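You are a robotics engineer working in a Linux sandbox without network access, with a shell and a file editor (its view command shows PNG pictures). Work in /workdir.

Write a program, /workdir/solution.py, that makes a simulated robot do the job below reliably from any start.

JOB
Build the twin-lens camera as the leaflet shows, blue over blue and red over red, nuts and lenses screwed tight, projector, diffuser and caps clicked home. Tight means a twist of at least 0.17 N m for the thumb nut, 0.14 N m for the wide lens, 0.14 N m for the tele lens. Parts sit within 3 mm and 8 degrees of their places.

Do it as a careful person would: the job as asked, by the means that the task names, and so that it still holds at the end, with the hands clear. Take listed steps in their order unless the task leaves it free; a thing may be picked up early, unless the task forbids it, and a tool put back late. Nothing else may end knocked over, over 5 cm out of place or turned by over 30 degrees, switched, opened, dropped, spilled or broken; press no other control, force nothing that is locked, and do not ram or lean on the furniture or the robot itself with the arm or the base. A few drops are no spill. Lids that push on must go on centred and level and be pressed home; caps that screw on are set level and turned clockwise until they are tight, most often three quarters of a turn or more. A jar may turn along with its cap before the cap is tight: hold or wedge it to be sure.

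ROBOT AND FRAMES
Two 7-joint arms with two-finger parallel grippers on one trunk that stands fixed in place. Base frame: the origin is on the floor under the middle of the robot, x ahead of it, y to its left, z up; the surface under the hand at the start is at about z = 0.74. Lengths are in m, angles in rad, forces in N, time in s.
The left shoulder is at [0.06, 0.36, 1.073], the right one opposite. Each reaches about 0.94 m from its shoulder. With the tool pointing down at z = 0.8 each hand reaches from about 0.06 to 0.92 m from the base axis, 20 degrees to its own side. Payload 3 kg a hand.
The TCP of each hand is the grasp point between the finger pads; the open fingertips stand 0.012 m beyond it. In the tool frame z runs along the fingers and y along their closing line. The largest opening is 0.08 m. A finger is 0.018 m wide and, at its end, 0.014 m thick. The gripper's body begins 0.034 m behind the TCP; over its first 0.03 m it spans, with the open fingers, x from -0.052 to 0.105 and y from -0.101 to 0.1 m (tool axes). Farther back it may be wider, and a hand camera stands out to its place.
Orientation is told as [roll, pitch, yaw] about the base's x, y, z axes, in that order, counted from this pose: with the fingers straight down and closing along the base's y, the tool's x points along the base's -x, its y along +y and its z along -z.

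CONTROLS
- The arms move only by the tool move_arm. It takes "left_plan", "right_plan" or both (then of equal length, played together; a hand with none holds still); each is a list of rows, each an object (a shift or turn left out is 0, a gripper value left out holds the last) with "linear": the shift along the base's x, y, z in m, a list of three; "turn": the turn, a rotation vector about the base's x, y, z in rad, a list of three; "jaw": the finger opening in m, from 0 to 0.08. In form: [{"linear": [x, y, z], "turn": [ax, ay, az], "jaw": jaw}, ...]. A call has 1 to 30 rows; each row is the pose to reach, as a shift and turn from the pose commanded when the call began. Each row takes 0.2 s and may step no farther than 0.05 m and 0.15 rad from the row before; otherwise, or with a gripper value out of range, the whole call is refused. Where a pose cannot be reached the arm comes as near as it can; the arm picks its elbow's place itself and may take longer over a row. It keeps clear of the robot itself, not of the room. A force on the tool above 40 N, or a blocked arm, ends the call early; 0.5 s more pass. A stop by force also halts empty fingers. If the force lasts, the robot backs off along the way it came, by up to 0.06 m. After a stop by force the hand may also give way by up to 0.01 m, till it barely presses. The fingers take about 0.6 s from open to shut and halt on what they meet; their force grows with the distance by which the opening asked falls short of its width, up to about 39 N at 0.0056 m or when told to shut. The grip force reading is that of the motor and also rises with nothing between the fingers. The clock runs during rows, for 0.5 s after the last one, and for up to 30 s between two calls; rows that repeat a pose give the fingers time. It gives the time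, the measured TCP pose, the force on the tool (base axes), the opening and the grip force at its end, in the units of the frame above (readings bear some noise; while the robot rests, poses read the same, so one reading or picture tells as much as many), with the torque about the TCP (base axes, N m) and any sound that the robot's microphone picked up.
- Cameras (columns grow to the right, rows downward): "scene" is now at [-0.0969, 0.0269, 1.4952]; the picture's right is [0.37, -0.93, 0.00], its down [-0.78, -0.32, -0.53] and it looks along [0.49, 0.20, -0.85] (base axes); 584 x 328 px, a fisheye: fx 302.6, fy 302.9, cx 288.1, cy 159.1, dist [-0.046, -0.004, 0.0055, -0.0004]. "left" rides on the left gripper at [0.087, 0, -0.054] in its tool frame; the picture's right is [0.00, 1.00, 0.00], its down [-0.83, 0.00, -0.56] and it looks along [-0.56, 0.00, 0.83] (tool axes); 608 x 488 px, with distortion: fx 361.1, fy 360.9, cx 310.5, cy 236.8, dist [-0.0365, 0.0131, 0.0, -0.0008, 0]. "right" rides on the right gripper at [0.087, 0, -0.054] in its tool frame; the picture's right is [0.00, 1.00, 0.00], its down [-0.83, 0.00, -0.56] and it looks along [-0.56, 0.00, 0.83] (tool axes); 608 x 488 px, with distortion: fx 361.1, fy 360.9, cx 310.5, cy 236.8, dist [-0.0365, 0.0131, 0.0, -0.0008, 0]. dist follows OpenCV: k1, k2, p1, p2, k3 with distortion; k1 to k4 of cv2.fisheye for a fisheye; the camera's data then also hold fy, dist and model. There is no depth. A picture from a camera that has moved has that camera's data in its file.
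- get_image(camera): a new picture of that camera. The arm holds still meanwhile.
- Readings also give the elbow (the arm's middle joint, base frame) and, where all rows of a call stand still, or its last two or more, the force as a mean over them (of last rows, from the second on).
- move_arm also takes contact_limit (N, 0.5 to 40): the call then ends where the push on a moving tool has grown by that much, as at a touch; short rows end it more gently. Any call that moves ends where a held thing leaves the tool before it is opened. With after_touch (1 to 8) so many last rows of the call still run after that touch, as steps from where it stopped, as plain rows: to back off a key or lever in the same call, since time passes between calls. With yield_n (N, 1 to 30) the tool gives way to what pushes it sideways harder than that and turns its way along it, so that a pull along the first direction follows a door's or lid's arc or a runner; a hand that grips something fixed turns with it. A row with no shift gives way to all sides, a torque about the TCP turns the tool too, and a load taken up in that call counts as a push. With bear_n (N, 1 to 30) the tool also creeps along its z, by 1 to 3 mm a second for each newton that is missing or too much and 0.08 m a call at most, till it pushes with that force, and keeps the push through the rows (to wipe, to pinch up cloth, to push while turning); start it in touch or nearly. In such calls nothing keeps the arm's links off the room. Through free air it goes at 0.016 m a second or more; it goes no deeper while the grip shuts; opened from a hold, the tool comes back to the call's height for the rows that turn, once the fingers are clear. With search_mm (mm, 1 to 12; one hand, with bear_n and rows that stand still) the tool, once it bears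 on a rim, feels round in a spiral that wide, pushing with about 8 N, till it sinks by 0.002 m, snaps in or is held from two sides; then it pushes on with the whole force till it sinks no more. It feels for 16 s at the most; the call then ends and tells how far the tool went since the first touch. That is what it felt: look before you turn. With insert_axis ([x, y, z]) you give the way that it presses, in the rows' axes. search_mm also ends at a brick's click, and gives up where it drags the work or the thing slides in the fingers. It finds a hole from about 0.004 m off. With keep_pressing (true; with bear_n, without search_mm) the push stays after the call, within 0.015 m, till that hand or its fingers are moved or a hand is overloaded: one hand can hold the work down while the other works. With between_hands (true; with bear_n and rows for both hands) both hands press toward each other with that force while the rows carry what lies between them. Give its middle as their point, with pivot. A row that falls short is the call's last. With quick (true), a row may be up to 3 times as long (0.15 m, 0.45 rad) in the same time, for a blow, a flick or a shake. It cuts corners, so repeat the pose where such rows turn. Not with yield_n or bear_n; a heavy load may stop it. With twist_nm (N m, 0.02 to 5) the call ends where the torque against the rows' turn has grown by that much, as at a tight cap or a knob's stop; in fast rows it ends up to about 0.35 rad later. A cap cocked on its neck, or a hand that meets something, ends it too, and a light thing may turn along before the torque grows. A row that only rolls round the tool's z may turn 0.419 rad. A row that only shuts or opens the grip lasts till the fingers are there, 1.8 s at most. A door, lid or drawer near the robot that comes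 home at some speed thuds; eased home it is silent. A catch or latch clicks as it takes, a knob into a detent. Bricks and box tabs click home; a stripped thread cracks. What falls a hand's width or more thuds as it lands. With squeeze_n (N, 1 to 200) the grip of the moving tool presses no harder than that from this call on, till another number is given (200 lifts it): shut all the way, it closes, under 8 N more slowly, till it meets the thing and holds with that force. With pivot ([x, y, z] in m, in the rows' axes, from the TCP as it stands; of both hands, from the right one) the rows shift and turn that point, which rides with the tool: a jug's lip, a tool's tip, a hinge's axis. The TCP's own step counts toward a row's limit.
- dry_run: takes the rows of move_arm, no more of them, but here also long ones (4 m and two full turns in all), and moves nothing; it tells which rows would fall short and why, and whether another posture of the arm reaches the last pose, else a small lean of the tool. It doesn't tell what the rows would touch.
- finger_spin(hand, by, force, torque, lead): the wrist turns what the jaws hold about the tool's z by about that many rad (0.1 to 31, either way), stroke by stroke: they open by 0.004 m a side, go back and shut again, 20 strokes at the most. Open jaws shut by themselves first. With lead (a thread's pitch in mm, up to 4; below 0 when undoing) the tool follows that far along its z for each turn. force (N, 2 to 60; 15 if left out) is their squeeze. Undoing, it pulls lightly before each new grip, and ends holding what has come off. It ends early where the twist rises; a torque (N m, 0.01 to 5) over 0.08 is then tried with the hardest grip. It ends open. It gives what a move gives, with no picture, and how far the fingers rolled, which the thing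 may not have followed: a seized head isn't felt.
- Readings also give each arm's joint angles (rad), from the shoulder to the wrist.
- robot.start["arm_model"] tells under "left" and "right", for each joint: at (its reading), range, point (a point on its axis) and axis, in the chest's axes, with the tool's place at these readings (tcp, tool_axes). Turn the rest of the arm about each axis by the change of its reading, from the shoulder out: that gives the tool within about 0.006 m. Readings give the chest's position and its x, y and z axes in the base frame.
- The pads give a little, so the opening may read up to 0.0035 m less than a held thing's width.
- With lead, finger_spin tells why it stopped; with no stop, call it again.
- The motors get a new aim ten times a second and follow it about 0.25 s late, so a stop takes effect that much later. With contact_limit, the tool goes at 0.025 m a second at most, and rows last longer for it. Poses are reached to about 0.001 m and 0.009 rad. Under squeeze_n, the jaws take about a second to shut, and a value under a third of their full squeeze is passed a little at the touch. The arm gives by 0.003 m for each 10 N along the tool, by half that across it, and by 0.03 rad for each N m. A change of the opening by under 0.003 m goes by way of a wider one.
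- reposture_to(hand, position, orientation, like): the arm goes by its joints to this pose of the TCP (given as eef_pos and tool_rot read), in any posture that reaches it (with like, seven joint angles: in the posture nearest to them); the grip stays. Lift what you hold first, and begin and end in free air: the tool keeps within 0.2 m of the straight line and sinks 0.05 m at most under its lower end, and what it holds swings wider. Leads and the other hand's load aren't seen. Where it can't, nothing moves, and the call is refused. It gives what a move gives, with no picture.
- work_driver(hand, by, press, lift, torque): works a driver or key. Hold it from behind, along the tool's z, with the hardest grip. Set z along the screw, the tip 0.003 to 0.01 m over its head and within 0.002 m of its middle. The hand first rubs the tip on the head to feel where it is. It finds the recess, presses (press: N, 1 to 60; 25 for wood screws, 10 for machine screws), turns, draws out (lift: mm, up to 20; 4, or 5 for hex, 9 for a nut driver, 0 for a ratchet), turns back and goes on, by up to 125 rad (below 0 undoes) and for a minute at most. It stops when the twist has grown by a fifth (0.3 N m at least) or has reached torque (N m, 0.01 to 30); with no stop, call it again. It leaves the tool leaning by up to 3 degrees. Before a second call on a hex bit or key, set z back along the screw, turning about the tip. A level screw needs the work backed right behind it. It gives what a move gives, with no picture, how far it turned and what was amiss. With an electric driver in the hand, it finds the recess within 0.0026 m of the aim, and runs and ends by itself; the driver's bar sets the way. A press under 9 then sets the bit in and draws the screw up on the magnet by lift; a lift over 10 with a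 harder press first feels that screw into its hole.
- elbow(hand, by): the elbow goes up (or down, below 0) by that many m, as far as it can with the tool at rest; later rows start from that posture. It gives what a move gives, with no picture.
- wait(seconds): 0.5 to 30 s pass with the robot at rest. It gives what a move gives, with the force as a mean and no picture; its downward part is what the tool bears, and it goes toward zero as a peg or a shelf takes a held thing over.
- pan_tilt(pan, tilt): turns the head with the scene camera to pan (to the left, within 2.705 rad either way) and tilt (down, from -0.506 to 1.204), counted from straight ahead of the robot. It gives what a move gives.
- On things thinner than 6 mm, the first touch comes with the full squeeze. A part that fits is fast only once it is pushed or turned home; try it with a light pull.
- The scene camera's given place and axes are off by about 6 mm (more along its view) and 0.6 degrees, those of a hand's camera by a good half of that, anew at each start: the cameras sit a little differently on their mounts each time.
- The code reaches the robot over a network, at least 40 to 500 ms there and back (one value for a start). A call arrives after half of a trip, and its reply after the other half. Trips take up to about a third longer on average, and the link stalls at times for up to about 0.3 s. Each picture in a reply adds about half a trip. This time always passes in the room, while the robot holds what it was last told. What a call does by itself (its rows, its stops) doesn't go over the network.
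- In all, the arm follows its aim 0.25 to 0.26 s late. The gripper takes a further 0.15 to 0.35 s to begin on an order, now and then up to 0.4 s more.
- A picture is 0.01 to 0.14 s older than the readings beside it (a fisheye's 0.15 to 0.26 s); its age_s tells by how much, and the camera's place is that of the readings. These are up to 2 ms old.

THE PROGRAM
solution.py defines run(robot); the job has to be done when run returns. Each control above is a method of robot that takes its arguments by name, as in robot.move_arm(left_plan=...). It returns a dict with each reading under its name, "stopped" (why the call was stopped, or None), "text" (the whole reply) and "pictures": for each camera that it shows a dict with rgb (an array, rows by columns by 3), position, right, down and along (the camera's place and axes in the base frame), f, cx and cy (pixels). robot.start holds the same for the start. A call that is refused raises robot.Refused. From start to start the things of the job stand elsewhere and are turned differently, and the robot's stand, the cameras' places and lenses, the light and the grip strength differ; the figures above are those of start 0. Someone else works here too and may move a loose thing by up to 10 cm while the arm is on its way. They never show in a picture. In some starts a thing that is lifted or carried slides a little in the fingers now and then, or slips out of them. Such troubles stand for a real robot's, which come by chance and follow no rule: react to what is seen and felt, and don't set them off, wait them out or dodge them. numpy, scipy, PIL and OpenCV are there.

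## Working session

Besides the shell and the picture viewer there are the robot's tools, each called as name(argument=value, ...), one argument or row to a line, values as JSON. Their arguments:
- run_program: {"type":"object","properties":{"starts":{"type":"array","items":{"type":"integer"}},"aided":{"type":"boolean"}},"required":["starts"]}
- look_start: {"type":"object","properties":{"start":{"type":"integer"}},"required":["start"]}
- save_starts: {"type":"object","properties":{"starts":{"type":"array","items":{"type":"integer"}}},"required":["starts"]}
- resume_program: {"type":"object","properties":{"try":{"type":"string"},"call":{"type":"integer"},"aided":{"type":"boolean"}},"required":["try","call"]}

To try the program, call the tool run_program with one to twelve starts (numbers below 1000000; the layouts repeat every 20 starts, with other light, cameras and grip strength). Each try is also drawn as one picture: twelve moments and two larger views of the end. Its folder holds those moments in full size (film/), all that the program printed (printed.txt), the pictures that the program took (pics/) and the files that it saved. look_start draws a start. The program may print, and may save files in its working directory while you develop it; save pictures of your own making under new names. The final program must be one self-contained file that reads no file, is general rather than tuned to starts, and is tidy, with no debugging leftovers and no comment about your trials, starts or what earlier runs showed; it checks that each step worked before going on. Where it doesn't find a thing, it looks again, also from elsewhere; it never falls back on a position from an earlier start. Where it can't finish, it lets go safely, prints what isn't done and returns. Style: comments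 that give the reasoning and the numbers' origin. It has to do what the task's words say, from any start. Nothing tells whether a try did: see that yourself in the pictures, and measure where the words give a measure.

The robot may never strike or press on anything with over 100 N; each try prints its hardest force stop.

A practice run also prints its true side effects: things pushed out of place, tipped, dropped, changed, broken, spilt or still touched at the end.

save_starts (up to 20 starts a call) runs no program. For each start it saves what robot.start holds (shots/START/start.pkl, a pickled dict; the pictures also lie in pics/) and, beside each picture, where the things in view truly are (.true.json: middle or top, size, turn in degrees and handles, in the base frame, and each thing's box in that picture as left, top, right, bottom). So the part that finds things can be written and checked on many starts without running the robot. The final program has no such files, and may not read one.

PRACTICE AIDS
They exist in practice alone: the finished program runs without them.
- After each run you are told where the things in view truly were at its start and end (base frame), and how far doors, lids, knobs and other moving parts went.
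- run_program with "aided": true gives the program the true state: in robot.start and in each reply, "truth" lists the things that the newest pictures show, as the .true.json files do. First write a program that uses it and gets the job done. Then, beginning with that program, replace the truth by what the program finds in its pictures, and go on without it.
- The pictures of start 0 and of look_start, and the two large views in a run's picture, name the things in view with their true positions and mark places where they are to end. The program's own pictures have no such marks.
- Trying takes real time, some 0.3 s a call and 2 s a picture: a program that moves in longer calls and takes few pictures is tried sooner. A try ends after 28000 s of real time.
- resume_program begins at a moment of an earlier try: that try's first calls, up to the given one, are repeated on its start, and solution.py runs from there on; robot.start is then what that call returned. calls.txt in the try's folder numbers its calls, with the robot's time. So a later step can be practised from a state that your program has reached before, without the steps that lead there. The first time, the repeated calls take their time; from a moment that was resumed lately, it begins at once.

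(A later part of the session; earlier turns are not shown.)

run_program(
  starts=[154,155,156,157,158,159,144,146],
  aided=true,
)

```text
start 154: the program ran to its end; ended at 1928 s after 1392 calls; force stops 0; side effects: none; picture: runs/033_start154/film.png
truly, at the start (base frame, m): camera base middle [0.5, 0.179, 0.771], turned -172.0 degrees; sensor board middle [0.414, 0.597, 0.747], turned -153.0 degrees; filter cell middle [0.467, 0.272, 0.747], turned 166.0 degrees; light baffle middle [0.418, 0.342, 0.751], turned 150.0 degrees; spacer middle [0.7, 0.171, 0.755], turned 61.0 degrees; sensor board middle [0.702, 0.259, 0.747], turned -143.0 degrees; filter cell middle [0.559, 0.31, 0.747], turned 40.0 degrees; light baffle middle [0.611, 0.276, 0.751], turned 85.0 degrees; spacer middle [0.447, 0.022, 0.755], turned -22.0 degrees; front plate middle [0.566, 0.514, 0.759], turned -66.0 degrees; thumb nut middle [0.613, -0.004, 0.747], turned -35.0 degrees; thumb nut middle [0.554, -0.158, 0.747], turned -53.0 degrees; dot projector middle [0.405, -0.156, 0.753], turned 77.0 degrees; diffuser middle [0.402, -0.007, 0.749], turned 28.0 degrees; wide lens middle [0.536, -0.065, 0.76], turned 144.0 degrees; lens cap middle [0.667, -0.207, 0.746], turned 139.0 degrees
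truly, at the end (base frame, m): camera base middle [0.496, 0.18, 0.771], turned -174.0 degrees; sensor board middle [0.447, 0.174, 0.769], turned -174.0 degrees; light baffle middle [0.448, 0.175, 0.775], turned 71.0 degrees; spacer middle [0.593, 0.19, 0.773], turned 27.0 degrees; sensor board middle [0.545, 0.185, 0.769], turned -174.0 degrees; light baffle middle [0.545, 0.185, 0.775], turned 109.0 degrees; front plate middle [0.496, 0.18, 0.793], turned -174.0 degrees; thumb nut middle [0.594, 0.19, 0.801], turned -25.0 degrees; thumb nut middle [0.399, 0.169, 0.801], turned 86.0 degrees; dot projector middle [0.496, 0.18, 0.773], turned 31.0 degrees; diffuser middle [0.496, 0.18, 0.798], turned 72.0 degrees; wide lens middle [0.545, 0.185, 0.814], turned -48.0 degrees; lens cap middle [0.545, 0.185, 0.831], turned -171.0 degrees; tele lens middle [0.446, 0.175, 0.824], turned -8.0 degrees; lens cap middle [0.446, 0.175, 0.85], turned -133.0 degrees; plate rest middle [0.566, 0.514, 0.747], turned -66.0 degrees
ld [-0.1  0.  14.7] 0.0449 T[-0.2  0.1  0.1]
[1312 1809s]   set down right blue cap [ 599.9 -130.2  754.8] [ 0.  -0.6 68.1] 0.0 True
[1320 1825s]   pick blue cap [-0.1  0.2  0. ] 1.0 T[ 0.3 -0.2  0.1]
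[1323 1828s]   pick blue cap [ 0.1 -0.4  0. ] 1.0 T[0.3 0.2 0.1]
[1331 1836s]   pick blue cap [ 0.2 -0.2  0. ] 1.0 T[0.  0.4 0.1]
[1331 1836s]   held [ 0.1 -0.  15.1] 0.0451 T[0.  0.4 0.1]
[1336 1845s]   grip [ 0.1  0.  -0.1] [ 0.  -0.2 -0. ] 0.98 0.99 T[-0.7  0.3 -0.1] T[-0.6  0.2 -0.3]
[1336 1845s]   work [0.3 0.1 0. ] 0.0018 0.72 0.89 T[-0.8  0.  -0.1]yaw-0
[1336 1845s]   host [ 0.2 -0.6  0. ] 0.0 0.78
[1339 1849s]   aim T[-0.4  0.2  0.1] T[-0.8  0.  -0.1]yaw-0
[1340 1850s]   touch 7.8  T[-0.2  0.1  0.9]
[1341 1853s]   STOP stopped in row 2 (left hand): it sank and bears again, or is held from two sides; the commanded pose is now the measured one [545.5 185.1 839.3  -0.1  -0.9 -47.3]
[1341 1853s]   search -0.3 heard: snap T[-0.5 -0.1  1. ]tilt2
[1345 1856s]   work [-0.6  0.3  0. ] 0.0012 0.77 0.87 T[-0.2 -0.2 -0.1]yaw-0
[1345 1856s]   confirm blue cap [-0.5  0.5  0. ] 0.0 0.98 0.99 T[ 0.1 -1.   0.6] T[-0.4 -0.4  0.6]
[1345 1856s] == red cap 50
[1345 1856s]   shift right red cap 0 [ 0.   8.6 30. ] 36.6 [8.6 0.  1. ]
[1349 1864s]   pick red cap [ 0.3 -0.4  0. ] 0.99 T[ 0.7 -0.3  0.1]
[1352 1867s]   pick red cap [-0.1 -0.3  0. ] 0.99 T[ 0.7 -0.1  0.1]
[1358 1874s]   pick red cap [ 0.4 -0.1  0. ] 0.99 T[ 0.3 -0.   0.1]
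[1358 1874s]   held [-2.4 -0.1 15.9] 0.0369 T[ 0.3 -0.   0.1]
[1359 1876s]   set down right red cap [ 460.  -198.   756.2] [ 0.   8.6 67. ] 0.0 True
[1367 1892s]   pick red cap [0.2 0.3 0. ] 1.0 T[-0.5  0.3  0.1]
[1370 1894s]   pick red cap [-0.1  0.2  0. ] 0.99 T[-0.4  0.1  0.1]
[1378 1902s]   pick red cap [ 0.  -0.3  0. ] 0.98 T[0.5 0.4 0.1]
[1378 1902s]   held [-0.6 -0.  15. ] 0.0366 T[0.5 0.4 0.1]
[1383 1912s]   grip [ 0.3  0.  -0.2] [ 0.  -0.3  0. ] 1.0 0.97 T[-0.1 -0.6  0.5] T[-0.1 -0.9  0.4]
[1383 1912s]   work [ 0.1 -0.   0. ] -0.0013 0.75 0.87 T[-0.3 -0.2 -0.1]yaw-0
[1383 1912s]   host [-0.1 -1.1  0. ] 0.0 0.96
[1384 1915s]   aim T[-0.2 -0.1  0.8] T[-0.3 -0.2 -0.1]yaw-0
[1385 1917s]   touch 1.2  T[ 0.1 -0.3  0.5]
[1387 1920s]   press 14 -0.7 heard: snap T[-0.1  0.4  0.3]
[1391 1924s]   work [-0. -0.  0.] 0.0002 0.8 0.87 T[-0.2 -0.2 -0.1]yaw-0
[1391 1924s]   confirm red cap [-0.3  1.3  0. ] 0.0 1.0 0.98 T[ 0.5 -0.6 -0.4] T[ 0.1  0.7 -0.4]
The camera is built, but the nut took a twist of only 0.18 N m.
[1392 1928s] real time 1912 cpu 188

start 155: the program ran to its end; ended at 2207 s after 1563 calls; force stops 0; side effects: none; picture: runs/033_start155/film.png
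truly, at the start (base frame, m): camera base middle [0.515, 0.12, 0.771], turned -90.0 degrees; sensor board middle [0.423, 0.341, 0.747], turned -106.0 degrees; light baffle middle [0.368, 0.432, 0.751], turned -93.0 degrees; spacer middle [0.447, -0.13, 0.755], turned 25.0 degrees; sensor board middle [0.339, 0.339, 0.747], turned -7.0 degrees; filter cell middle [0.61, 0.267, 0.747], turned 110.0 degrees; light baffle middle [0.39, 0.249, 0.751], turned -117.0 degrees; spacer middle [0.492, -0.295, 0.755], turned 78.0 degrees; front plate middle [0.594, 0.414, 0.759], turned -119.0 degrees; thumb nut middle [0.519, -0.136, 0.747], turned -122.0 degrees; thumb nut middle [0.66, -0.084, 0.747], turned 145.0 degrees; dot projector middle [0.343, -0.174, 0.753], turned 129.0 degrees; diffuser middle [0.714, -0.232, 0.749], turned 150.0 degrees; wide lens middle [0.5, -0.079, 0.76], turned 5.0 degrees; lens cap middle [0.438, 0.146, 0.746], turned -85.0 degrees; tele lens middle [0.632, 0.152, 0.77], turned 107.0 degrees
truly, at the end (base frame, m): camera base middle [0.504, 0.118, 0.771], turned -92.0 degrees; sensor board middle [0.503, 0.068, 0.769], turned -92.0 degrees; spacer middle [0.501, 0.02, 0.773], turned 87.0 degrees; front plate middle [0.503, 0.118, 0.793], turned -92.0 degrees; thumb nut middle [0.501, 0.02, 0.801], turned -18.0 degrees; diffuser middle [0.503, 0.118, 0.798], turned 83.0 degrees; wide lens middle [0.504, 0.168, 0.814], turned -164.0 degrees; lens cap middle [0.504, 0.168, 0.831], turned -152.0 degrees; tele lens middle [0.501, 0.068, 0.824], turned -151.0 degrees; lens cap middle [0.501, 0.068, 0.851], turned -165.0 degrees; plate rest middle [0.594, 0.414, 0.747], turned -119.0 degrees; highlighter middle [0.885, -0.34, 0.749],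 turned -65.0 degrees
 held [ 0.1  0.1 15.2] 0.0451 T[-0.6 -0.3  0.1]
[1502 2108s]   grip [ 0.1  0.  -0.1] [ 0.  -0.4  0. ] 0.95 0.99 T[-0.1  0.3  0.2] T[-0.1  0.2  0. ]
[1502 2108s]   work [ 0.3 -1.2  0. ] -0.0031 0.65 0.85 T[-0.5  1.3 -0.1]yaw-0
[1502 2108s]   host [-0.4 -0.1  0. ] 0.0 0.8
[1503 2111s]   aim T[-0.2  0.3  0.4] T[-0.5  1.3 -0.1]yaw-0
[1504 2113s]   touch 7.5  T[-0.2  0.2  0.1]
[1505 2120s]   STOP stopped in row 2 (left hand): it sank and bears again, or is held from two sides; the commanded pose is now the measured one [504.5 167.7 840.7   0.3  -0.4 -96.9]
[1505 2120s]   search 1.0  T[0.5 0.4 0.6]
[1507 2123s]   press 14 -0.2 heard: snap T[-0.2  0.7 -0.2]
[1511 2127s]   work [-1.2 -2.7  0. ] 0.0007 0.68 0.89 T[-0.3  2.  -0.1]yaw-0
[1511 2127s]   confirm blue cap [-0.   0.6  0. ] 0.0 0.97 1.0 T[-0.1  0.3  0.6] T[-0.2  0.9  0.6]
[1511 2127s] == red cap 50
[1511 2127s]   shift right red cap 0 [ 0.  -8.6 45. ] 36.6 [-8.6  0.   1. ]
[1515 2137s]   pick red cap [0.4 0.3 0. ] 0.96 T[ 0.3 -0.2  0.1]
[1518 2139s]   pick red cap [0.3 0.  0. ] 0.96 T[-0.  -0.2  0.1]
[1525 2146s]   pick red cap [0.1 0.4 0. ] 0.96 T[-0.1 -0.6  0.1]
[1525 2146s]   held [ 1.7  0.4 15.3] 0.0364 T[-0.1 -0.6  0.1]
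[1526 2148s]   set down right red cap [384.  -34.7 755.5] [ 0.  -8.6 90.2] 0.0 True
[1528 2151s]   unwind right 0.38 -> 0.295 [ 0.  -0.4  0.  -2.   0.   2. ]
[1537 2167s]   pick red cap [ 0.3 -0.4  0. ] 0.99 T[-0.4 -0.6  0.1]
[1540 2169s]   pick red cap [-0.1  0.   0. ] 0.99 T[-0.3 -0.6  0.1]
[1548 2177s]   pick red cap [-0.1 -0.5  0. ] 0.99 T[-0.2 -0.1  0.1]
[1548 2177s]   held [-0.5  0.  13.8] 0.0363 T[-0.2 -0.1  0.1]
[1553 2185s]   grip [ 0.1  0.  -0. ] [-0.  -0.2  0. ] 0.98 0.98 T[0.6 0.1 0.4] T[0.6 0.  0.4]
[1553 2185s]   work [ 0.1 -0.3  0. ] 0.0001 0.78 0.95 T[-0.3  2.3 -0.1]yaw-0
[1553 2185s]   host [-0.6  0.3  0. ] 0.0 0.92
[1554 2188s]   aim T[0.5 0.3 0.5] T[-0.3  2.3 -0.1]yaw-0
[1555 2189s]   touch 2.8  T[-0.  -0.1 -0.2]
[1556 2195s]   STOP stopped in row 2 (left hand): it sank and bears again, or is held from two sides; the commanded pose is now the measured one [ 503.    68.1  859.5   -0.3    0.  -107.4]
[1556 2195s]   search 1.2  T[0.2 0.4 0.5]tilt1
[1558 2198s]   press 14 0.3 heard: snap T[0.  0.5 0.4]tilt1
[1562 2202s]   work [0.3 0.1 0. ] 0.003 0.85 0.96 T[ 0.4  1.2 -0.1]yaw-0
[1562 2202s]   confirm red cap [0.3 1.  0. ] 0.0 0.97 0.98 T[-0.3  0.2  0.6] T[-0.1  1.2  0.6]
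The camera is built, but the nut took a twist of only 0.19 N m.
[1563 2207s] real time 2186 cpu 181

start 156: the program ran to its end; ended at 1735 s after 1088 calls; force stops 0; side effects: none; picture: runs/033_start156/film.png
truly, at the start (base frame, m): camera base middle [0.584, 0.017, 0.771], turned 28.0 degrees; sensor board middle [0.537, 0.494, 0.747], turned 121.0 degrees; light baffle middle [0.409, 0.223, 0.751], turned 80.0 degrees; spacer middle [0.724, -0.14, 0.755], turned 145.0 degrees; sensor board middle [0.417, 0.331, 0.747], turned -23.0 degrees; filter cell middle [0.609, 0.143, 0.747], turned 84.0 degrees; light baffle middle [0.421, 0.068, 0.751], turned -22.0 degrees; spacer middle [0.595, -0.371, 0.755], turned 144.0 degrees; front plate middle [0.586, 0.31, 0.759], turned -75.0 degrees; thumb nut middle [0.514, -0.114, 0.747], turned 96.0 degrees; thumb nut middle [0.643, -0.223, 0.747], turned 158.0 degrees; dot projector middle [0.447, -0.207, 0.753], turned 162.0 degrees; diffuser middle [0.58, -0.269, 0.749], turned 69.0 degrees; wide lens middle [0.585, -0.153, 0.76], turned -142.0 degrees; lens cap middle [0.375, -0.241, 0.746], turned 2.0 degrees; tele lens middle [0.723, -0.308, 0.77], turned 49.0 degrees
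truly, at the end (base frame, m): camera base middle [0.585, 0.017, 0.771], turned 27.0 degrees; sensor board middle [0.63, 0.04, 0.769], turned 27.0 degrees; light baffle middle [0.629, 0.04, 0.775], turned 15.0 degrees; spacer middle [0.498, -0.028, 0.773], turned 146.0 degrees; sensor board middle [0.541, -0.006, 0.769], turned -153.0 degrees; light baffle middle [0.541, -0.007, 0.775], turned -70.0 degrees; spacer middle [0.672, 0.061, 0.773], turned 144.0 degrees; front plate middle [0.585, 0.016, 0.793], turned 27.0 degrees; thumb nut middle [0.498, -0.028, 0.801], turned -131.0 degrees; thumb nut middle [0.672, 0.062, 0.801], turned 174.0 degrees; dot projector middle [0.585, 0.017, 0.773], turned 98.0 degrees; diffuser middle [0.585, 0.016, 0.798], turned -4.0 degrees; wide lens middle [0.541, -0.006, 0.814], turned 10.0 degrees; lens cap middle [0.541, -0.006, 0.831], turned -120.0 degrees; tele lens middle [0.63, 0.039, 0.824], turned -141.0 degrees; lens cap middle [0.616, 0.008, 0.8], turned 112.0 degrees
0 True
[991 1483s]   pick red cap [-0.1  0.6  0. ] 0.99 T[ 0.5 -0.2  0.1]
[994 1485s]   pick red cap [ 0.1 -0.   0. ] 0.99 T[ 0.3 -0.1  0.1]
[1001 1492s]   pick red cap [-0.5 -0.7  0. ] 0.99 T[-0.2  0.5  0.1]
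[1001 1492s]   held [ 0.   0.  15.2] 0.0361 T[-0.2  0.5  0.1]
[1004 1500s] INJECTED at row 16 of 19
[1004 1500s]   STOP injected slip [629.5  39.7 892.8   0.1   0.  -74.3]
red cap: the red cap left the fingers
[1015 1520s]   unwind left 0.48 -> 0.136 [-0.1  0.1  0.1 -2.  -2.   3. ]
[1017 1522s]   work [-0.3 -0.2  0. ] -0.0016 0.75 0.79 T[-0.4 -0.4 -0.1]yaw-0
[1017 1522s] seek red cap [608.  10.] 0.93 [615.8   8.  799.2] 0 T[0.2 0.  0.8]
red cap: there is no room to take the red cap
[1024 1549s]   unwind left -0.38 -> -0.024 [ 0.  -0.6  0.5 -2.  -3.  -3. ]
[1029 1560s]   unwind left 0.59 -> 0.133 [ 0.1 -0.3  0.4  4.  -4.  -4. ]
[1031 1561s]   work [-0.2 -0.2  0. ] -0.0016 0.74 0.95 T[-0.3 -0.2 -0.1]yaw-0
[1031 1561s] seek red cap [612.  10.] 0.95 [615.6   7.9 799.4] 0 T[0.4 0.1 0.6]
red cap: there is no room to take the red cap
[1038 1590s]   unwind left -0.4 -> -0.04 [ 0.1  0.2  0.7 -2.  -2.  -3. ]
[1043 1600s]   unwind left 0.58 -> 0.129 [ 0.1 -0.8 -0.2 -2.  -1.   2. ]
[1045 1601s]   work [0.2 0.2 0. ] -0.0002 0.73 0.93 T[-0.5 -0.4 -0.1]yaw0
[1045 1601s] seek red cap [612.  10.] 0.92 [615.8   7.9 799. ] 3 T[0.2 0.1 1. ]
red cap: there is no room to take the red cap
[1052 1629s]   unwind left -0.41 -> -0.035 [-0.3 -0.1  0.2  2.  -5.  -5. ]
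[1057 1640s]   unwind left 0.58 -> 0.134 [ 0.1 -0.7 -0.1  4.  -3.  -2. ]
[1059 1641s]   work [ 0.1 -0.3  0. ] 0.0003 0.72 0.94 T[-0.6 -0.1 -0.1]yaw-0
[1059 1641s] seek red cap [612.  10.] 0.95 [615.7   7.8 799.3] 0 T[0.3 0.2 0.7]
red cap: there is no room to take the red cap
[1066 1670s]   unwind left -0.41 -> -0.033 [-0.2 -0.7  0.4 -2.  -5.  -6. ]
[1071 1680s]   unwind left 0.58 -> 0.133 [-0.5 -0.8  0.2  0.  -2.   3. ]
[1073 1681s]   work [-0.1  0.2  0. ] -0.0003 0.73 0.97 T[-0.5 -0.3 -0.1]yaw-0
[1073 1681s] seek red cap [612.  10.] 0.94 [615.7   8.  799.4] 0 T[0.3 0.  0.6]
red cap: there is no room to take the red cap
Stopped: there is no room to take the red cap. Not done: red cap.
[1080 1709s]   unwind left -0.4 -> -0.026 [ 0.3 -0.4  0.4  1.   4.   1. ]
[1085 1720s]   unwind left 0.59 -> 0.14 [ 0.   0.2  0.3  2.  -4.  -3. ]
[1087 1721s]   work [-0.1 -0.1  0. ] -0.0 0.75 0.95 T[-0.5 -0.2 -0.1]yaw-0
[1087 1721s] seek red cap [612.  10.] 0.97 [615.7   7.8 799.3] 0 T[0.3 0.2 0.7]
[1088 1735s] real time 1555 cpu 217

start 157: the program ran to its end; ended at 1906 s after 1217 calls; force stops 0; side effects: none; picture: runs/033_start157/film.png
truly, at the start (base frame, m): camera base middle [0.516, 0.207, 0.771], turned -96.0 degrees; sensor board middle [0.356, 0.518, 0.747], turned 54.0 degrees; filter cell middle [0.551, 0.362, 0.747], turned 7.0 degrees; light baffle middle [0.512, 0.42, 0.751], turned -5.0 degrees; spacer middle [0.448, -0.006, 0.755], turned 54.0 degrees; sensor board middle [0.505, 0.629, 0.747], turned -123.0 degrees; filter cell middle [0.604, 0.129, 0.747], turned -53.0 degrees; light baffle middle [0.676, 0.271, 0.751], turned -21.0 degrees; spacer middle [0.494, 0.354, 0.755], turned 145.0 degrees; front plate middle [0.655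, 0.512, 0.759], turned -89.0 degrees; thumb nut middle [0.39, 0.098, 0.747], turned 34.0 degrees; thumb nut middle [0.653, 0.136, 0.747], turned -144.0 degrees; dot projector middle [0.422, 0.183, 0.753], turned 102.0 degrees; diffuser middle [0.437, -0.09, 0.749], turned -89.0 degrees; wide lens middle [0.511, -0.183, 0.76], turned 27.0 degrees; lens cap middle [0.389, 0.306, 0.746], turned 150.0 degrees
truly, at the end (base frame, m): camera base middle [0.512, 0.206, 0.771], turned -100.0 degrees; sensor board middle [0.52, 0.256, 0.769], turned -100.0 degrees; spacer middle [0.495, 0.11, 0.773], turned 73.0 degrees; sensor board middle [0.504, 0.157, 0.769], turned 80.0 degrees; front plate middle [0.512, 0.207, 0.793], turned -100.0 degrees; thumb nut middle [0.495, 0.11, 0.801], turned 179.0 degrees; diffuser middle [0.512, 0.207, 0.798], turned -39.0 degrees; wide lens middle [0.52, 0.256, 0.814], turned -132.0 degrees; lens cap middle [0.52, 0.256, 0.831], turned -33.0 degrees; tele lens middle [0.504, 0.158, 0.824], turned -94.0 degrees; lens cap middle [0.504, 0.158, 0.851], turned 79.0 degrees; plate rest middle [0.655, 0.512, 0.747], turned -89.0 degrees; leaflet middle [0.834, 0.184, 0.873], turned -95.0 degrees
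1752s] INJECTED at row 7 of 13
[1122 1752s]   STOP injected slip [485.8 248.7 870.9   0.    0.3 -72.1]
blue cap: the blue cap left the fingers
[1134 1774s]   work [0.1 0.2 0. ] 0.0003 0.8 0.79 T[-0.5 -0.3 -0.1]yaw-1
[1134 1774s] seek blue cap [444. 238.] 1.0 [443.6 239.2 745.2] 0 T[ 0.4 -0.2  0.8]
[1134 1774s]   shift left blue cap 0 [ 0.  -8.6 -7.5] 45.6 [-8.6  0.   1. ]
[1138 1794s]   pick blue cap [-0.   0.2  0. ] 1.0 T[ 0.4 -0.3  0.1]
[1141 1797s]   pick blue cap [-0.1  0.1  0. ] 1.0 T[ 0.5 -0.5  0.1]
[1150 1807s]   pick blue cap [ 0.5 -0.   0. ] 1.0 T[0.1 0.5 0.1]
[1150 1807s]   held [ 2.5  0.1 15.9] 0.0454 T[0.1 0.5 0.1]
[1151 1809s]   set down left blue cap [384.2 221.8 756.2] [  0.   -8.  -33.7] 0.0 True
[1158 1822s]   unwind left 0.41 -> 0.188 [-0.2  0.  -0.1  0.   0.  -0. ]
[1160 1823s]   pick blue cap [2.2 2.9 0. ] 1.0 T[ 0.  -0.2  0.1]
[1163 1825s]   pick blue cap [ 0.  -0.1  0. ] 1.0 T[ 0.  -0.2  0.1]
[1173 1836s]   pick blue cap [0.4 0.1 0. ] 1.0 T[-0.4 -0.3  0.1]
[1173 1836s]   held [-0.5 -0.  14. ] 0.0458 T[-0.4 -0.3  0.1]
[1178 1846s]   grip [ 0.2  0.  -0.1] [ 0.  -0.2  0. ] 1.0 0.99 T[0.5 0.5 0.4] T[0.4 0.3 0.2]
[1178 1846s]   work [0.  0.5 0. ] 0.0011 0.59 0.97 T[-0.5 -0.8 -0.1]yaw-1
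[1178 1846s]   host [-0.6 -0.9  0. ] 0.0 0.74
[1179 1849s]   aim T[ 0.1  0.5 -0.1] T[-0.5 -0.8 -0.1]yaw-1
[1180 1851s]   touch 1.1  T[ 0.1 -0.2  0.6]
[1182 1854s]   press 14 -0.2 heard: snap T[-0.4 -0.1 -0.1]
[1186 1858s]   work [ 0.1 -0.   0. ] -0.0006 0.64 0.97 T[-0.7 -0.8 -0.1]yaw-1
[1186 1858s]   confirm blue cap [0.5 0.5 0. ] 0.0 0.93 1.0 T[-0.6 -0.4  0.6] T[-0.   0.1  0.6]
[1186 1858s] == red cap 50
[1190 1866s]   pick red cap [-0.2  0.5  0. ] 0.99 T[0.4 0.4 0.1]
[1193 1868s]   pick red cap [ 0.1 -0.3  0. ] 0.99 T[0.4 0.7 0.1]
[1200 1876s]   pick red cap [-0.1  0.1  0. ] 0.99 T[0.5 0.6 0.1]
[1200 1876s]   held [ 0.2  0.  14.3] 0.0368 T[0.5 0.6 0.1]
[1205 1886s]   grip [-0.  -0.   0.1] [ 0.  -0.2 -0. ] 1.0 0.98 T[-0.3 -0.1 -0. ] T[-0.3 -0.1  0. ]
[1205 1886s]   work [-0.2 -0.3  0. ] 0.001 0.69 0.97 T[-0.5 -0.5 -0.1]yaw-1
[1205 1886s]   host [ 0.2 -0.8  0. ] 0.0 0.95
[1209 1891s]   aim T[-0.1  0.1 -0. ] T[-0.5 -0.5 -0.1]yaw-1
[1210 1893s]   touch 1.3  T[-0.2 -0.2  0.3]
[1212 1897s]   press 14 0.1 heard: snap T[-0.1  0.1 -0.4]
[1216 1902s]   work [-0.1  0.3  0. ] 0.0007 0.77 0.97 T[ 0.6 -0.8 -0.1]yaw-1
[1216 1902s]   confirm red cap [-0.6  0.9  0. ] 0.0 0.99 0.99 T[ 0.3 -0.   0.6] T[-0.3  0.8  0.6]
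The camera is built.
[1217 1906s] real time 1667 cpu 154

start 158: the program ran to its end; ended at 1811 s after 1090 calls; force stops 0; side effects: none; picture: runs/033_start158/film.png
truly, at the start (base frame, m): camera base middle [0.539, 0.203, 0.771], turned -94.0 degrees; sensor board middle [0.384, 0.341, 0.747], turned 41.0 degrees; filter cell middle [0.442, 0.286, 0.747], turned 167.0 degrees; light baffle middle [0.483, 0.415, 0.751], turned 138.0 degrees; spacer middle [0.581, 0.029, 0.755], turned 154.0 degrees; sensor board middle [0.367, 0.145, 0.747], turned 134.0 degrees; filter cell middle [0.647, 0.296, 0.747], turned -17.0 degrees; light baffle middle [0.409, 0.478, 0.751], turned -75.0 degrees; spacer middle [0.702, 0.176, 0.755], turned -136.0 degrees; front plate middle [0.596, 0.532, 0.759], turned -115.0 degrees; thumb nut middle [0.441, 0.116, 0.747], turned -1.0 degrees; thumb nut middle [0.607, -0.042, 0.747], turned -27.0 degrees; dot projector middle [0.494, -0.119, 0.753], turned -67.0 degrees; diffuser middle [0.457, 0.232, 0.749], turned -66.0 degrees; wide lens middle [0.661, 0.122, 0.76], turned -178.0 degrees; lens cap middle [0.336, 0.054, 0.746], turned 124.0 degrees
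truly, at the end (base frame, m): camera base middle [0.527, 0.2, 0.771], turned -103.0 degrees; sensor board middle [0.539, 0.249, 0.769], turned 77.0 degrees; spacer middle [0.505, 0.105, 0.773], turned -116.0 degrees; sensor board middle [0.517, 0.152, 0.769], turned 77.0 degrees; light baffle middle [0.517, 0.152, 0.775], turned -131.0 degrees; front plate middle [0.528, 0.199, 0.793], turned -103.0 degrees; thumb nut middle [0.505, 0.104, 0.801], turned 21.0 degrees; thumb nut middle [0.549, 0.295, 0.801], turned 92.0 degrees; diffuser middle [0.528, 0.199, 0.798], turned -73.0 degrees; wide lens middle [0.539, 0.248, 0.814], turned -77.0 degrees; lens cap middle [0.541, 0.257, 0.835], turned 176.0 degrees; tele lens middle [0.516, 0.151, 0.824], turned 161.0 degrees; lens cap middle [0.701, -0.046, 0.746], turned 121.0 degrees; leaflet middle [0.831, 0.299, 0.873], turned -89.0 degrees; plate rest middle [0.596, 0.532, 0.747], turned -115.0 degrees
5.   1. ]
[999 1517s]   work [-0.  -0.4  0. ] -0.0002 0.67 0.91 T[-0.6 -0.  -0.1]yaw0
[999 1517s] seek blue cap [548. 266.] 0.46 [540.9 256.5 835.4] 0 T[ 0.1  0.5 -0.4]tilt27
[999 1517s] seek blue cap [512. 274.] 0.46 [540.9 256.5 835.4] 0 T[ 0.1  0.5 -0.4]tilt27
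[999 1517s] seek blue cap [576. 234.] 0.46 [540.9 256.5 835.4] 0 T[ 0.1  0.5 -0.4]tilt27
[999 1517s] seek blue cap [476. 274.] 0.46 [540.9 256.5 835.4] 0 T[ 0.1  0.5 -0.4]tilt27
[1009 1567s]   work [-0.   0.1  0. ] 0.0006 0.69 0.76 T[-0.6 -0.1 -0.1]yaw-0
[1009 1567s] seek blue cap [548. 266.] 0.42 [540.6 256.5 835.7] 0 T[ 0.4  0.5 -0.7]tilt27
[1009 1567s] seek blue cap [508. 278.] 0.44 [506.5 258.2 782.2] 83 T[34.5 -1.2 52.8]tilt27
[1009 1567s] seek blue cap [584. 242.] 0.44 [506.5 258.2 782.2] 83 T[34.5 -1.2 52.8]tilt27
[1009 1567s] seek blue cap [608. 214.] 0.44 [506.5 258.2 782.2] 83 T[34.5 -1.2 52.8]tilt27
[1067 1675s]   work [-0.1 -0.2  0. ] -0.0004 0.63 0.93 T[-0.5  0.  -0.1]yaw-0
[1067 1675s] seek blue cap [548. 266.] 0.39 [540.8 256.5 835.1] 0 T[ 0.2  0.5 -0.1]tilt27
[1067 1675s] seek blue cap [512. 270.] 0.39 [540.8 256.5 835.1] 0 T[ 0.2  0.5 -0.1]tilt27
[1067 1675s] seek blue cap [572. 238.] 0.39 [540.8 256.5 835.1] 0 T[ 0.2  0.5 -0.1]tilt27
[1067 1675s] seek blue cap [476. 266.] 0.39 [540.8 256.5 835.1] 0 T[ 0.2  0.5 -0.1]tilt27
[1077 1724s]   work [0.2 0.2 0. ] -0.0004 0.69 0.92 T[-0.7 -0.1 -0.1]yaw0
[1077 1724s] seek blue cap [548. 266.] 0.46 [540.3 256.6 835.9] 0 T[ 0.7  0.4 -0.9]tilt27
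[1077 1724s] seek blue cap [516. 286.] 0.46 [540.3 256.6 835.9] 0 T[ 0.7  0.4 -0.9]tilt27
[1077 1724s] seek blue cap [580. 250.] 0.46 [540.3 256.6 835.9] 0 T[ 0.7  0.4 -0.9]tilt27
[1077 1724s] seek blue cap [480. 290.] 0.46 [540.3 256.6 835.9] 0 T[ 0.7  0.4 -0.9]tilt27
[1087 1774s]   work [-0.3  0.1  0. ] 0.0003 0.71 0.76 T[-0.4 -0.2 -0.1]yaw-0
[1087 1774s] seek blue cap [548. 266.] 0.36 [540.6 256.7 835.2] 0 T[ 0.4  0.3 -0.2]tilt27
[1087 1774s] seek blue cap [516. 282.] 0.36 [540.6 256.7 835.2] 0 T[ 0.4  0.3 -0.2]tilt27
[1087 1774s] seek blue cap [588. 242.] 0.36 [540.6 256.7 835.2] 0 T[ 0.4  0.3 -0.2]tilt27
[1087 1774s] seek blue cap [612. 310.] 0.36 [540.6 256.7 835.2] 0 T[ 0.4  0.3 -0.2]tilt27
[1087 1774s] seek blue cap [480. 274.] 0.36 [540.6 256.7 835.2] 0 T[ 0.4  0.3 -0.2]tilt27
[1087 1774s] seek blue cap [612. 214.] 0.36 [540.6 256.7 835.2] 0 T[ 0.4  0.3 -0.2]tilt27
blue cap: no blue cap was found
Stopped: no blue cap was found. Not done: blue cap, red cap.
[1090 1811s] real time 1891 cpu 344

start 159: the program ran to its end; ended at 1974 s after 1298 calls; force stops 0; side effects: none; picture: runs/033_start159/film.png
truly, at the start (base frame, m): camera base middle [0.668, 0.202, 0.771], turned -174.0 degrees; sensor board middle [0.493, 0.341, 0.747], turned 61.0 degrees; filter cell middle [0.582, 0.298, 0.747], turned -174.0 degrees; light baffle middle [0.528, 0.604, 0.751], turned -120.0 degrees; spacer middle [0.627, -0.16, 0.755], turned -126.0 degrees; sensor board middle [0.586, 0.096, 0.747], turned 114.0 degrees; filter cell middle [0.428, 0.471, 0.747], turned -57.0 degrees; light baffle middle [0.571, 0.428, 0.751], turned 118.0 degrees; spacer middle [0.629, 0.003, 0.755], turned -166.0 degrees; front plate middle [0.705, 0.385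, 0.759], turned -96.0 degrees; thumb nut middle [0.735, -0.104, 0.747], turned 171.0 degrees; thumb nut middle [0.545, -0.144, 0.747], turned -39.0 degrees; dot projector middle [0.617, 0.04, 0.753], turned 92.0 degrees; diffuser middle [0.683, 0.069, 0.749], turned 42.0 degrees; wide lens middle [0.45, 0.19, 0.76], turned 163.0 degrees; lens cap middle [0.486, -0.175, 0.746], turned 85.0 degrees
truly, at the end (base frame, m): camera base middle [0.646, 0.197, 0.771], turned -178.0 degrees; sensor board middle [0.696, 0.199, 0.769], turned -178.0 degrees; light baffle middle [0.596, 0.195, 0.775], turned 107.0 degrees; spacer middle [0.548, 0.194, 0.773], turned -16.0 degrees; sensor board middle [0.596, 0.195, 0.769], turned -178.0 degrees; light baffle middle [0.696, 0.199, 0.775], turned 165.0 degrees; spacer middle [0.744, 0.2, 0.773], turned -112.0 degrees; front plate middle [0.646, 0.198, 0.793], turned -178.0 degrees; thumb nut middle [0.744, 0.2, 0.801], turned -101.0 degrees; thumb nut middle [0.548, 0.194, 0.801], turned 117.0 degrees; dot projector middle [0.646, 0.197, 0.773], turned -147.0 degrees; diffuser middle [0.646, 0.198, 0.798], turned 35.0 degrees; wide lens middle [0.696, 0.2, 0.814], turned -73.0 degrees; lens cap middle [0.696, 0.2, 0.831], turned 163.0 degrees; tele lens middle [0.596, 0.197, 0.824], turned -22.0 degrees; lens cap middle [0.596, 0.197, 0.851], turned 136.0 degrees
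4  -0.7 103.6]
[1206 1828s]   work [-0.4  0.4  0. ] -0.0061 0.69 0.8 T[ 0.3  0.1 -0.1]yaw0
[1206 1828s]   confirm tele [0.1 0.7 0. ] 0.0 0.87 0.94 T[-0.3 -0.2 -0.1] T[-0.3  0.5 -0.1]
[1206 1828s] == blue cap -50
[1209 1838s]   unwind left 0.39 -> 0.086 [-0.7 -0.1 -0.2  0.   2.   2. ]
[1212 1841s]   pick blue cap [-0.2 -0.2  0. ] 1.0 T[-0.2  0.1  0.1]
[1215 1843s]   pick blue cap [-0.   0.3  0. ] 1.0 T[-0.1 -0.1  0.1]
[1224 1851s]   pick blue cap [ 1.  -0.9  0. ] 1.0 T[-0.1  0.7  0.1]
[1224 1851s]   held [ 0.  -0.  15.5] 0.0452 T[-0.1  0.7  0.1]
[1227 1856s] INJECTED at row 3 of 24
[1227 1856s]   STOP injected slip [ 515.1 -124.2  850.2   -0.1   -0.3  -91.5]
blue cap: the blue cap left the fingers
[1240 1881s] seek blue cap [ 488. -174.] 1.01 [ 487.3 -174.8  746.6] 0 T[-0.3 -0.2 -0.6]
[1244 1900s]   pick blue cap [ 0.3 -0.2  0. ] 1.0 T[-0.6  0.   0.1]
[1247 1902s]   pick blue cap [ 0.  -0.2  0. ] 1.0 T[-0.6  0.2  0.1]
[1254 1909s]   pick blue cap [ 0.4 -0.2  0. ] 1.0 T[0.  0.4 0.1]
[1254 1909s]   held [-0.1 -0.  14.2] 0.0455 T[0.  0.4 0.1]
[1260 1920s]   grip [ 0.1  0.  -0.1] [ 0.  -0.1  0. ] 0.9 1.0 T[ 0.1 -0.1 -0.1] T[ 0.2 -0.1 -0.1]
[1260 1920s]   work [-0.1  0.4  0. ] 0.0012 0.61 0.93 T[ 0.4 -0.3 -0.1]yaw0
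[1260 1920s]   host [ 0.6 -0.8  0. ] 0.0 0.75
[1264 1925s]   aim T[ 0.1 -0.3 -0.1] T[ 0.4 -0.3 -0.1]yaw0
[1265 1927s]   touch 1.4  T[ 0.4 -0.3  0.3]
[1267 1930s]   press 14 0.0 heard: snap T[-0.3  0.4 -0.4]
[1271 1934s]   work [-0. -0.  0.] 0.001 0.75 0.93 T[ 0.4 -0.3 -0.1]yaw0
[1271 1934s]   confirm blue cap [-0.7  0.3  0. ] 0.0 0.95 1.0 T[-0.   0.3  0.6] T[-0.7  0.5  0.6]
[1271 1934s] == red cap 50
[1275 1941s]   pick red cap [-0.8 -0.   0. ] 0.99 T[-0.4  0.   0.1]
[1278 1943s]   pick red cap [-0.1 -0.1  0. ] 0.99 T[-0.4  0.1  0.1]
[1284 1949s]   pick red cap [ 0.2 -0.3  0. ] 1.0 T[0.4 0.4 0.1]
[1284 1949s]   held [-0.4 -0.  14. ] 0.0362 T[0.4 0.4 0.1]
[1289 1957s]   grip [ 0.1  0.  -0.1] [-0.  -0.7 -0. ] 1.0 0.99 T[ 0.3  0.2 -0.1] T[ 0.4  0.  -0.1]
[1289 1957s]   work [ 0.4 -0.1  0. ] -0.001 0.63 0.86 T[ 0.  -0.2 -0.1]yaw0
[1289 1957s]   host [-0.  -1.1  0. ] 0.0 0.74
[1290 1960s]   aim T[-0.  -0.3  0.5] T[ 0.  -0.2 -0.1]yaw0
[1291 1963s]   touch 1.1  T[0.3 0.5 0.6]
[1293 1966s]   press 14 -0.3 heard: snap T[-0.4  0.6 -0.1]
[1297 1970s]   work [0.1 0.1 0. ] 0.0003 0.71 0.89 T[-0.1 -0.3 -0.1]yaw0
[1297 1970s]   confirm red cap [-0.2  0.4  0. ] 0.0 0.94 0.99 T[-0.5  0.3  0.6] T[-0.7  0.7  0.6]
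The camera is built.
[1298 1974s] real time 1912 cpu 215

start 144: the program ran to its end; ended at 1981 s after 1257 calls; force stops 0; side effects: none; picture: runs/033_start144/film.png
truly, at the start (base frame, m): camera base middle [0.545, 0.241, 0.771], turned -88.0 degrees; sensor board middle [0.378, 0.169, 0.747], turned 50.0 degrees; filter cell middle [0.692, 0.387, 0.747], turned -10.0 degrees; light baffle middle [0.401, 0.467, 0.751], turned 80.0 degrees; spacer middle [0.685, 0.119, 0.755], turned 92.0 degrees; sensor board middle [0.473, 0.673, 0.747], turned 81.0 degrees; filter cell middle [0.685, 0.251, 0.747], turned -127.0 degrees; light baffle middle [0.406, 0.347, 0.751], turned 36.0 degrees; spacer middle [0.531, -0.076, 0.755], turned 63.0 degrees; front plate middle [0.579, 0.528, 0.759], turned -101.0 degrees; thumb nut middle [0.577, 0.092, 0.747], turned 111.0 degrees; thumb nut middle [0.399, -0.068, 0.747], turned 46.0 degrees; dot projector middle [0.476, 0.12, 0.753], turned 3.0 degrees; diffuser middle [0.576, -0.212, 0.749], turned 8.0 degrees; wide lens middle [0.614, -0.287, 0.76], turned -166.0 degrees; lens cap middle [0.458, -0.019, 0.746], turned 0.0 degrees
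truly, at the end (base frame, m): camera base middle [0.534, 0.235, 0.771], turned -88.0 degrees; spacer middle [0.537, 0.138, 0.773], turned 81.0 degrees; front plate middle [0.534, 0.234, 0.793], turned -88.0 degrees; thumb nut middle [0.537, 0.137, 0.801], turned 146.0 degrees; diffuser middle [0.534, 0.234, 0.798], turned 34.0 degrees; wide lens middle [0.532, 0.284, 0.814], turned 52.0 degrees; lens cap middle [0.532, 0.284, 0.831], turned 42.0 degrees; tele lens middle [0.536, 0.185, 0.824], turned 173.0 degrees; lens cap middle [0.536, 0.185, 0.851], turned -116.0 degrees; plate rest middle [0.579, 0.527, 0.747], turned -101.0 degrees; leaflet middle [0.871, 0.298, 0.873], turned -84.0 degrees
.0 T[-0.4  0.7  0.1]
[1186 1869s]   pick blue cap [-0.   0.6  0. ] 1.0 T[-0.4  0.1  0.1]
[1186 1869s]   held [ 0.4 -0.  13.6] 0.0458 T[-0.4  0.1  0.1]
[1192 1880s]   grip [-0.2  0.   0.2] [ 0.  -0.2 -0. ] 0.98 1.0 T[0.2 0.  0.2] T[0.  0.2 0.4]
[1192 1880s]   work [-0.1  0.4  0. ] 0.0004 0.69 0.97 T[-0.  -0.3 -0.1]yaw0
[1192 1880s]   host [ 0.1 -0.3  0. ] 0.0 0.46
[1196 1885s]   aim T[0.2 0.2 0.3] T[-0.  -0.3 -0.1]yaw0
[1197 1887s]   touch 8.5  T[0.1 0.1 0.1]
[1198 1889s]   STOP stopped in row 2 (left hand): it sank and bears again, or is held from two sides; the commanded pose is now the measured one [532.8 284.6 839.1   0.4   0.1 -48.5]
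[1198 1889s]   search 1.0  T[0.4 0.1 0.7]
[1200 1893s]   press 14 -0.0 heard: snap T[-0.4 -0.6 -0.3]
[1204 1897s]   work [-0.  0.  0.] -0.0004 0.69 0.96 T[-0.  -0.3 -0.1]yaw0
[1204 1897s]   confirm blue cap [-0.1 -1.   0. ] 0.0 1.0 1.0 T[-0.3 -0.6  0.6] T[-0.4 -1.6  0.6]
[1204 1897s] == red cap 50
[1204 1897s]   shift right red cap 0 [ -0.  -17.2  52.5] 36.6 [-17.2   0.    1. ]
[1209 1910s]   pick red cap [-1.4 -0.   0. ] 0.98 T[1.  0.5 0.1]
[1212 1912s]   pick red cap [-0.1 -0.6  0. ] 0.98 T[1.1 1.1 0.1]
[1220 1921s]   pick red cap [ 0.1 -0.3  0. ] 0.94 T[1.  1.4 0.1]
[1220 1921s]   held [ 5.3  0.1 16.5] 0.036 T[1.  1.4 0.1]
[1221 1922s]   set down right red cap [684.1 -17.8 757.3] [  0.  -17.2  56.5] 0.0 True
[1227 1936s]   unwind right -0.42 -> -0.028 [-0.3  0.   0.   2.   1.  -3. ]
[1231 1942s]   pick red cap [0.7 1.7 0. ] 0.99 T[-0.4 -0.2  0.1]
[1234 1945s]   pick red cap [-0.  -0.3  0. ] 1.0 T[-0.4  0.1  0.1]
[1243 1954s]   pick red cap [-0.2 -0.2  0. ] 0.99 T[-0.2  0.3  0.1]
[1243 1954s]   held [ 0.1  0.1 14.8] 0.0364 T[-0.2  0.3  0.1]
[1248 1963s]   grip [-0.1  0.   0.1] [ 0.  -0.7 -0. ] 0.98 0.99 T[ 0.1 -0.5  0. ] T[ 0.1 -0.5  0.2]
[1248 1963s]   work [ 0.3 -0.1  0. ] 0.0007 0.89 0.97 T[-0.3 -0.2 -0.1]yaw0
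[1248 1963s]   host [ 0.2 -0.8  0. ] 0.0 0.95
[1250 1967s]   aim T[ 0.3 -0.1  0. ] T[-0.3 -0.2 -0.1]yaw0
[1251 1968s]   touch 7.4  T[ 0.2 -0.1  0.2]
[1252 1973s]   STOP stopped in row 2 (left hand): it sank and bears again, or is held from two sides; the commanded pose is now the measured one [537.9 184.5 859.7  -0.6   0.1 -71.1]
[1252 1973s]   search 0.4 heard: snap T[0.2 0.4 0.2]tilt1
[1256 1978s]   work [-0.1 -0.2  0. ] -0.0002 0.86 0.97 T[-0.2  0.  -0.1]yaw0
[1256 1978s]   confirm red cap [-0.5  1.   0. ] 0.0 0.99 0.99 T[0.1 0.2 0.6] T[-0.5  1.2  0.6]
The camera is built.
[1257 1981s] real time 1750 cpu 170

start 146: the program ran to its end; ended at 2354 s after 1280 calls; force stops 0; side effects: none; picture: runs/033_start146/film.png
truly, at the start (base frame, m): camera base middle [0.602, 0.13, 0.771], turned -95.0 degrees; sensor board middle [0.435, 0.285, 0.747], turned -72.0 degrees; filter cell middle [0.489, 0.502, 0.747], turned 70.0 degrees; light baffle middle [0.367, 0.285, 0.751], turned 87.0 degrees; sensor board middle [0.721, 0.071, 0.747], turned -14.0 degrees; filter cell middle [0.526, 0.237, 0.747], turned 99.0 degrees; light baffle middle [0.5, 0.318, 0.751], turned 44.0 degrees; spacer middle [0.482, 0.116, 0.755], turned 91.0 degrees; front plate middle [0.579, 0.409, 0.759], turned -87.0 degrees; thumb nut middle [0.408, 0.006, 0.747], turned 159.0 degrees; thumb nut middle [0.593, -0.081, 0.747], turned 155.0 degrees; dot projector middle [0.401, 0.177, 0.753], turned -2.0 degrees; diffuser middle [0.392, -0.212, 0.749], turned -82.0 degrees; wide lens middle [0.734, -0.222, 0.76], turned 150.0 degrees; lens cap middle [0.581, -0.175, 0.746], turned -57.0 degrees; tele lens middle [0.469, -0.256, 0.77], turned 144.0 degrees
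truly, at the end (base frame, m): camera base middle [0.594, 0.127, 0.771], turned -93.0 degrees; spacer middle [0.589, 0.029, 0.773], turned -5.0 degrees; front plate middle [0.594, 0.127, 0.793], turned -93.0 degrees; thumb nut middle [0.589, 0.029, 0.801], turned -111.0 degrees; diffuser middle [0.594, 0.127, 0.798], turned 19.0 degrees; wide lens middle [0.596, 0.176, 0.814], turned -21.0 degrees; lens cap middle [0.596, 0.176, 0.831], turned -35.0 degrees; tele lens middle [0.591, 0.077, 0.824], turned 52.0 degrees; lens cap middle [0.591, 0.077, 0.851], turned -77.0 degrees; plate rest middle [0.579, 0.409, 0.747], turned -87.0 degrees
w1
[1195 2203s]   confirm tele [0.7 0.4 0. ] 0.0 0.83 0.95 T[-0.1 -0.3 -0.1] T[ 0.6  0.2 -0.1]
[1195 2203s] == blue cap -50
[1199 2214s]   pick blue cap [-0.3  0.8  0. ] 1.0 T[-0.2 -0.5  0.1]
[1202 2217s]   pick blue cap [-0.4 -0.4  0. ] 1.0 T[ 0.2 -0.1  0.1]
[1208 2225s]   pick blue cap [-0.1 -0.1  0. ] 1.0 T[0.3 0.  0.1]
[1208 2225s]   held [ 0.3 -0.2 13.7] 0.0453 T[0.3 0.  0.1]
[1215 2238s]   grip [ 0.  -0.  -0.1] [ 0.  -0.3 -0. ] 0.89 0.99 T[-0.2  0.4  0. ] T[-0.2  0.4 -0. ]
[1215 2238s]   work [-0.2  0.1  0. ] 0.001 0.66 0.95 T[ 0.7  0.  -0.1]yaw0
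[1215 2238s]   host [-0.1 -0.4  0. ] 0.0 0.43
[1219 2244s]   aim T[-0.7  0.3  0. ] T[ 0.7  0.  -0.1]yaw0
[1220 2247s]   touch 1.2  T[ 0.  -0.1  0.4]
[1222 2251s]   press 14 0.0 heard: snap T[-0.3  0.3 -0.4]
[1226 2256s]   work [ 0.1 -0.   0. ] -0.0015 0.65 0.91 T[ 0.6  0.  -0.1]yaw1
[1226 2256s]   confirm blue cap [-0.2 -0.8  0. ] 0.0 0.99 1.0 T[0.2 0.2 0.6] T[-0.1 -0.6  0.6]
[1226 2256s] == red cap 50
[1226 2256s]   shift right red cap 0 [ 0.  0. 30.] 36.6 [0. 0. 1.]
[1230 2267s]   pick red cap [-0.3  0.9  0. ] 0.99 T[0.  0.2 0.1]
[1233 2270s]   pick red cap [-0.1 -0.1  0. ] 0.98 T[0.2 0.3 0.1]
[1240 2278s]   pick red cap [0.2 0.4 0. ] 0.99 T[-0.  -0.1  0.1]
[1240 2278s]   held [-0.6  0.3 14.8] 0.0362 T[-0.  -0.1  0.1]
[1241 2280s]   set down right red cap [635.8 -86.6 755. ] [ 0.  -0.6 70.4] 0.01 True
[1250 2298s]   pick red cap [0.1 0.1 0. ] 0.99 T[-0.5  0.4  0.1]
[1253 2301s]   pick red cap [-0.  -0.1  0. ] 0.99 T[-0.5  0.4  0.1]
[1263 2313s]   pick red cap [ 0.1 -0.   0. ] 0.99 T[ 0.4 -0.5  0.1]
[1263 2313s]   held [ 0.1 -0.2 13.8] 0.0361 T[ 0.4 -0.5  0.1]
[1266 2321s]   unwind left 0.36 -> 0.084 [-0.4 -0.6  0.1  0.   0.   0. ]
[1269 2324s]   grip [ 0.1 -0.  -0.1] [ 0.  -0.6 -0. ] 0.95 0.98 T[0.2 0.  0.4] T[ 0.2 -0.1  0.4]
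[1269 2324s]   work [0.4 0.  0. ] -0.0021 0.77 0.92 T[ 0.2  0.  -0.1]yaw1
[1269 2324s]   host [-0.7 -0.9  0. ] 0.0 0.86
[1273 2330s]   aim T[-0.1 -0.2  0. ] T[ 0.2  0.  -0.1]yaw1
[1274 2332s]   touch 7.7  T[-0.2  0.4 -0.1]
[1275 2345s]   STOP stopped in row 2 (left hand): it sank and bears again, or is held from two sides; the commanded pose is now the measured one [ 590.8   76.4  858.4    0.8    0.  -101.9]
[1275 2345s]   search 0.1 heard: snap T[0.1 0.5 0.5]tilt1
[1279 2349s]   work [ 0.8 -2.6  0. ] 0.0149 0.86 0.97 T[ 0.4  0.6 -0.1]yaw-0
[1279 2349s]   confirm red cap [-0.  1.  0.] 0.0 0.99 0.99 T[0.1 0.2 0.6] T[0.  1.2 0.6]
The camera is built.
[1280 2354s] real time 1999 cpu 215
```

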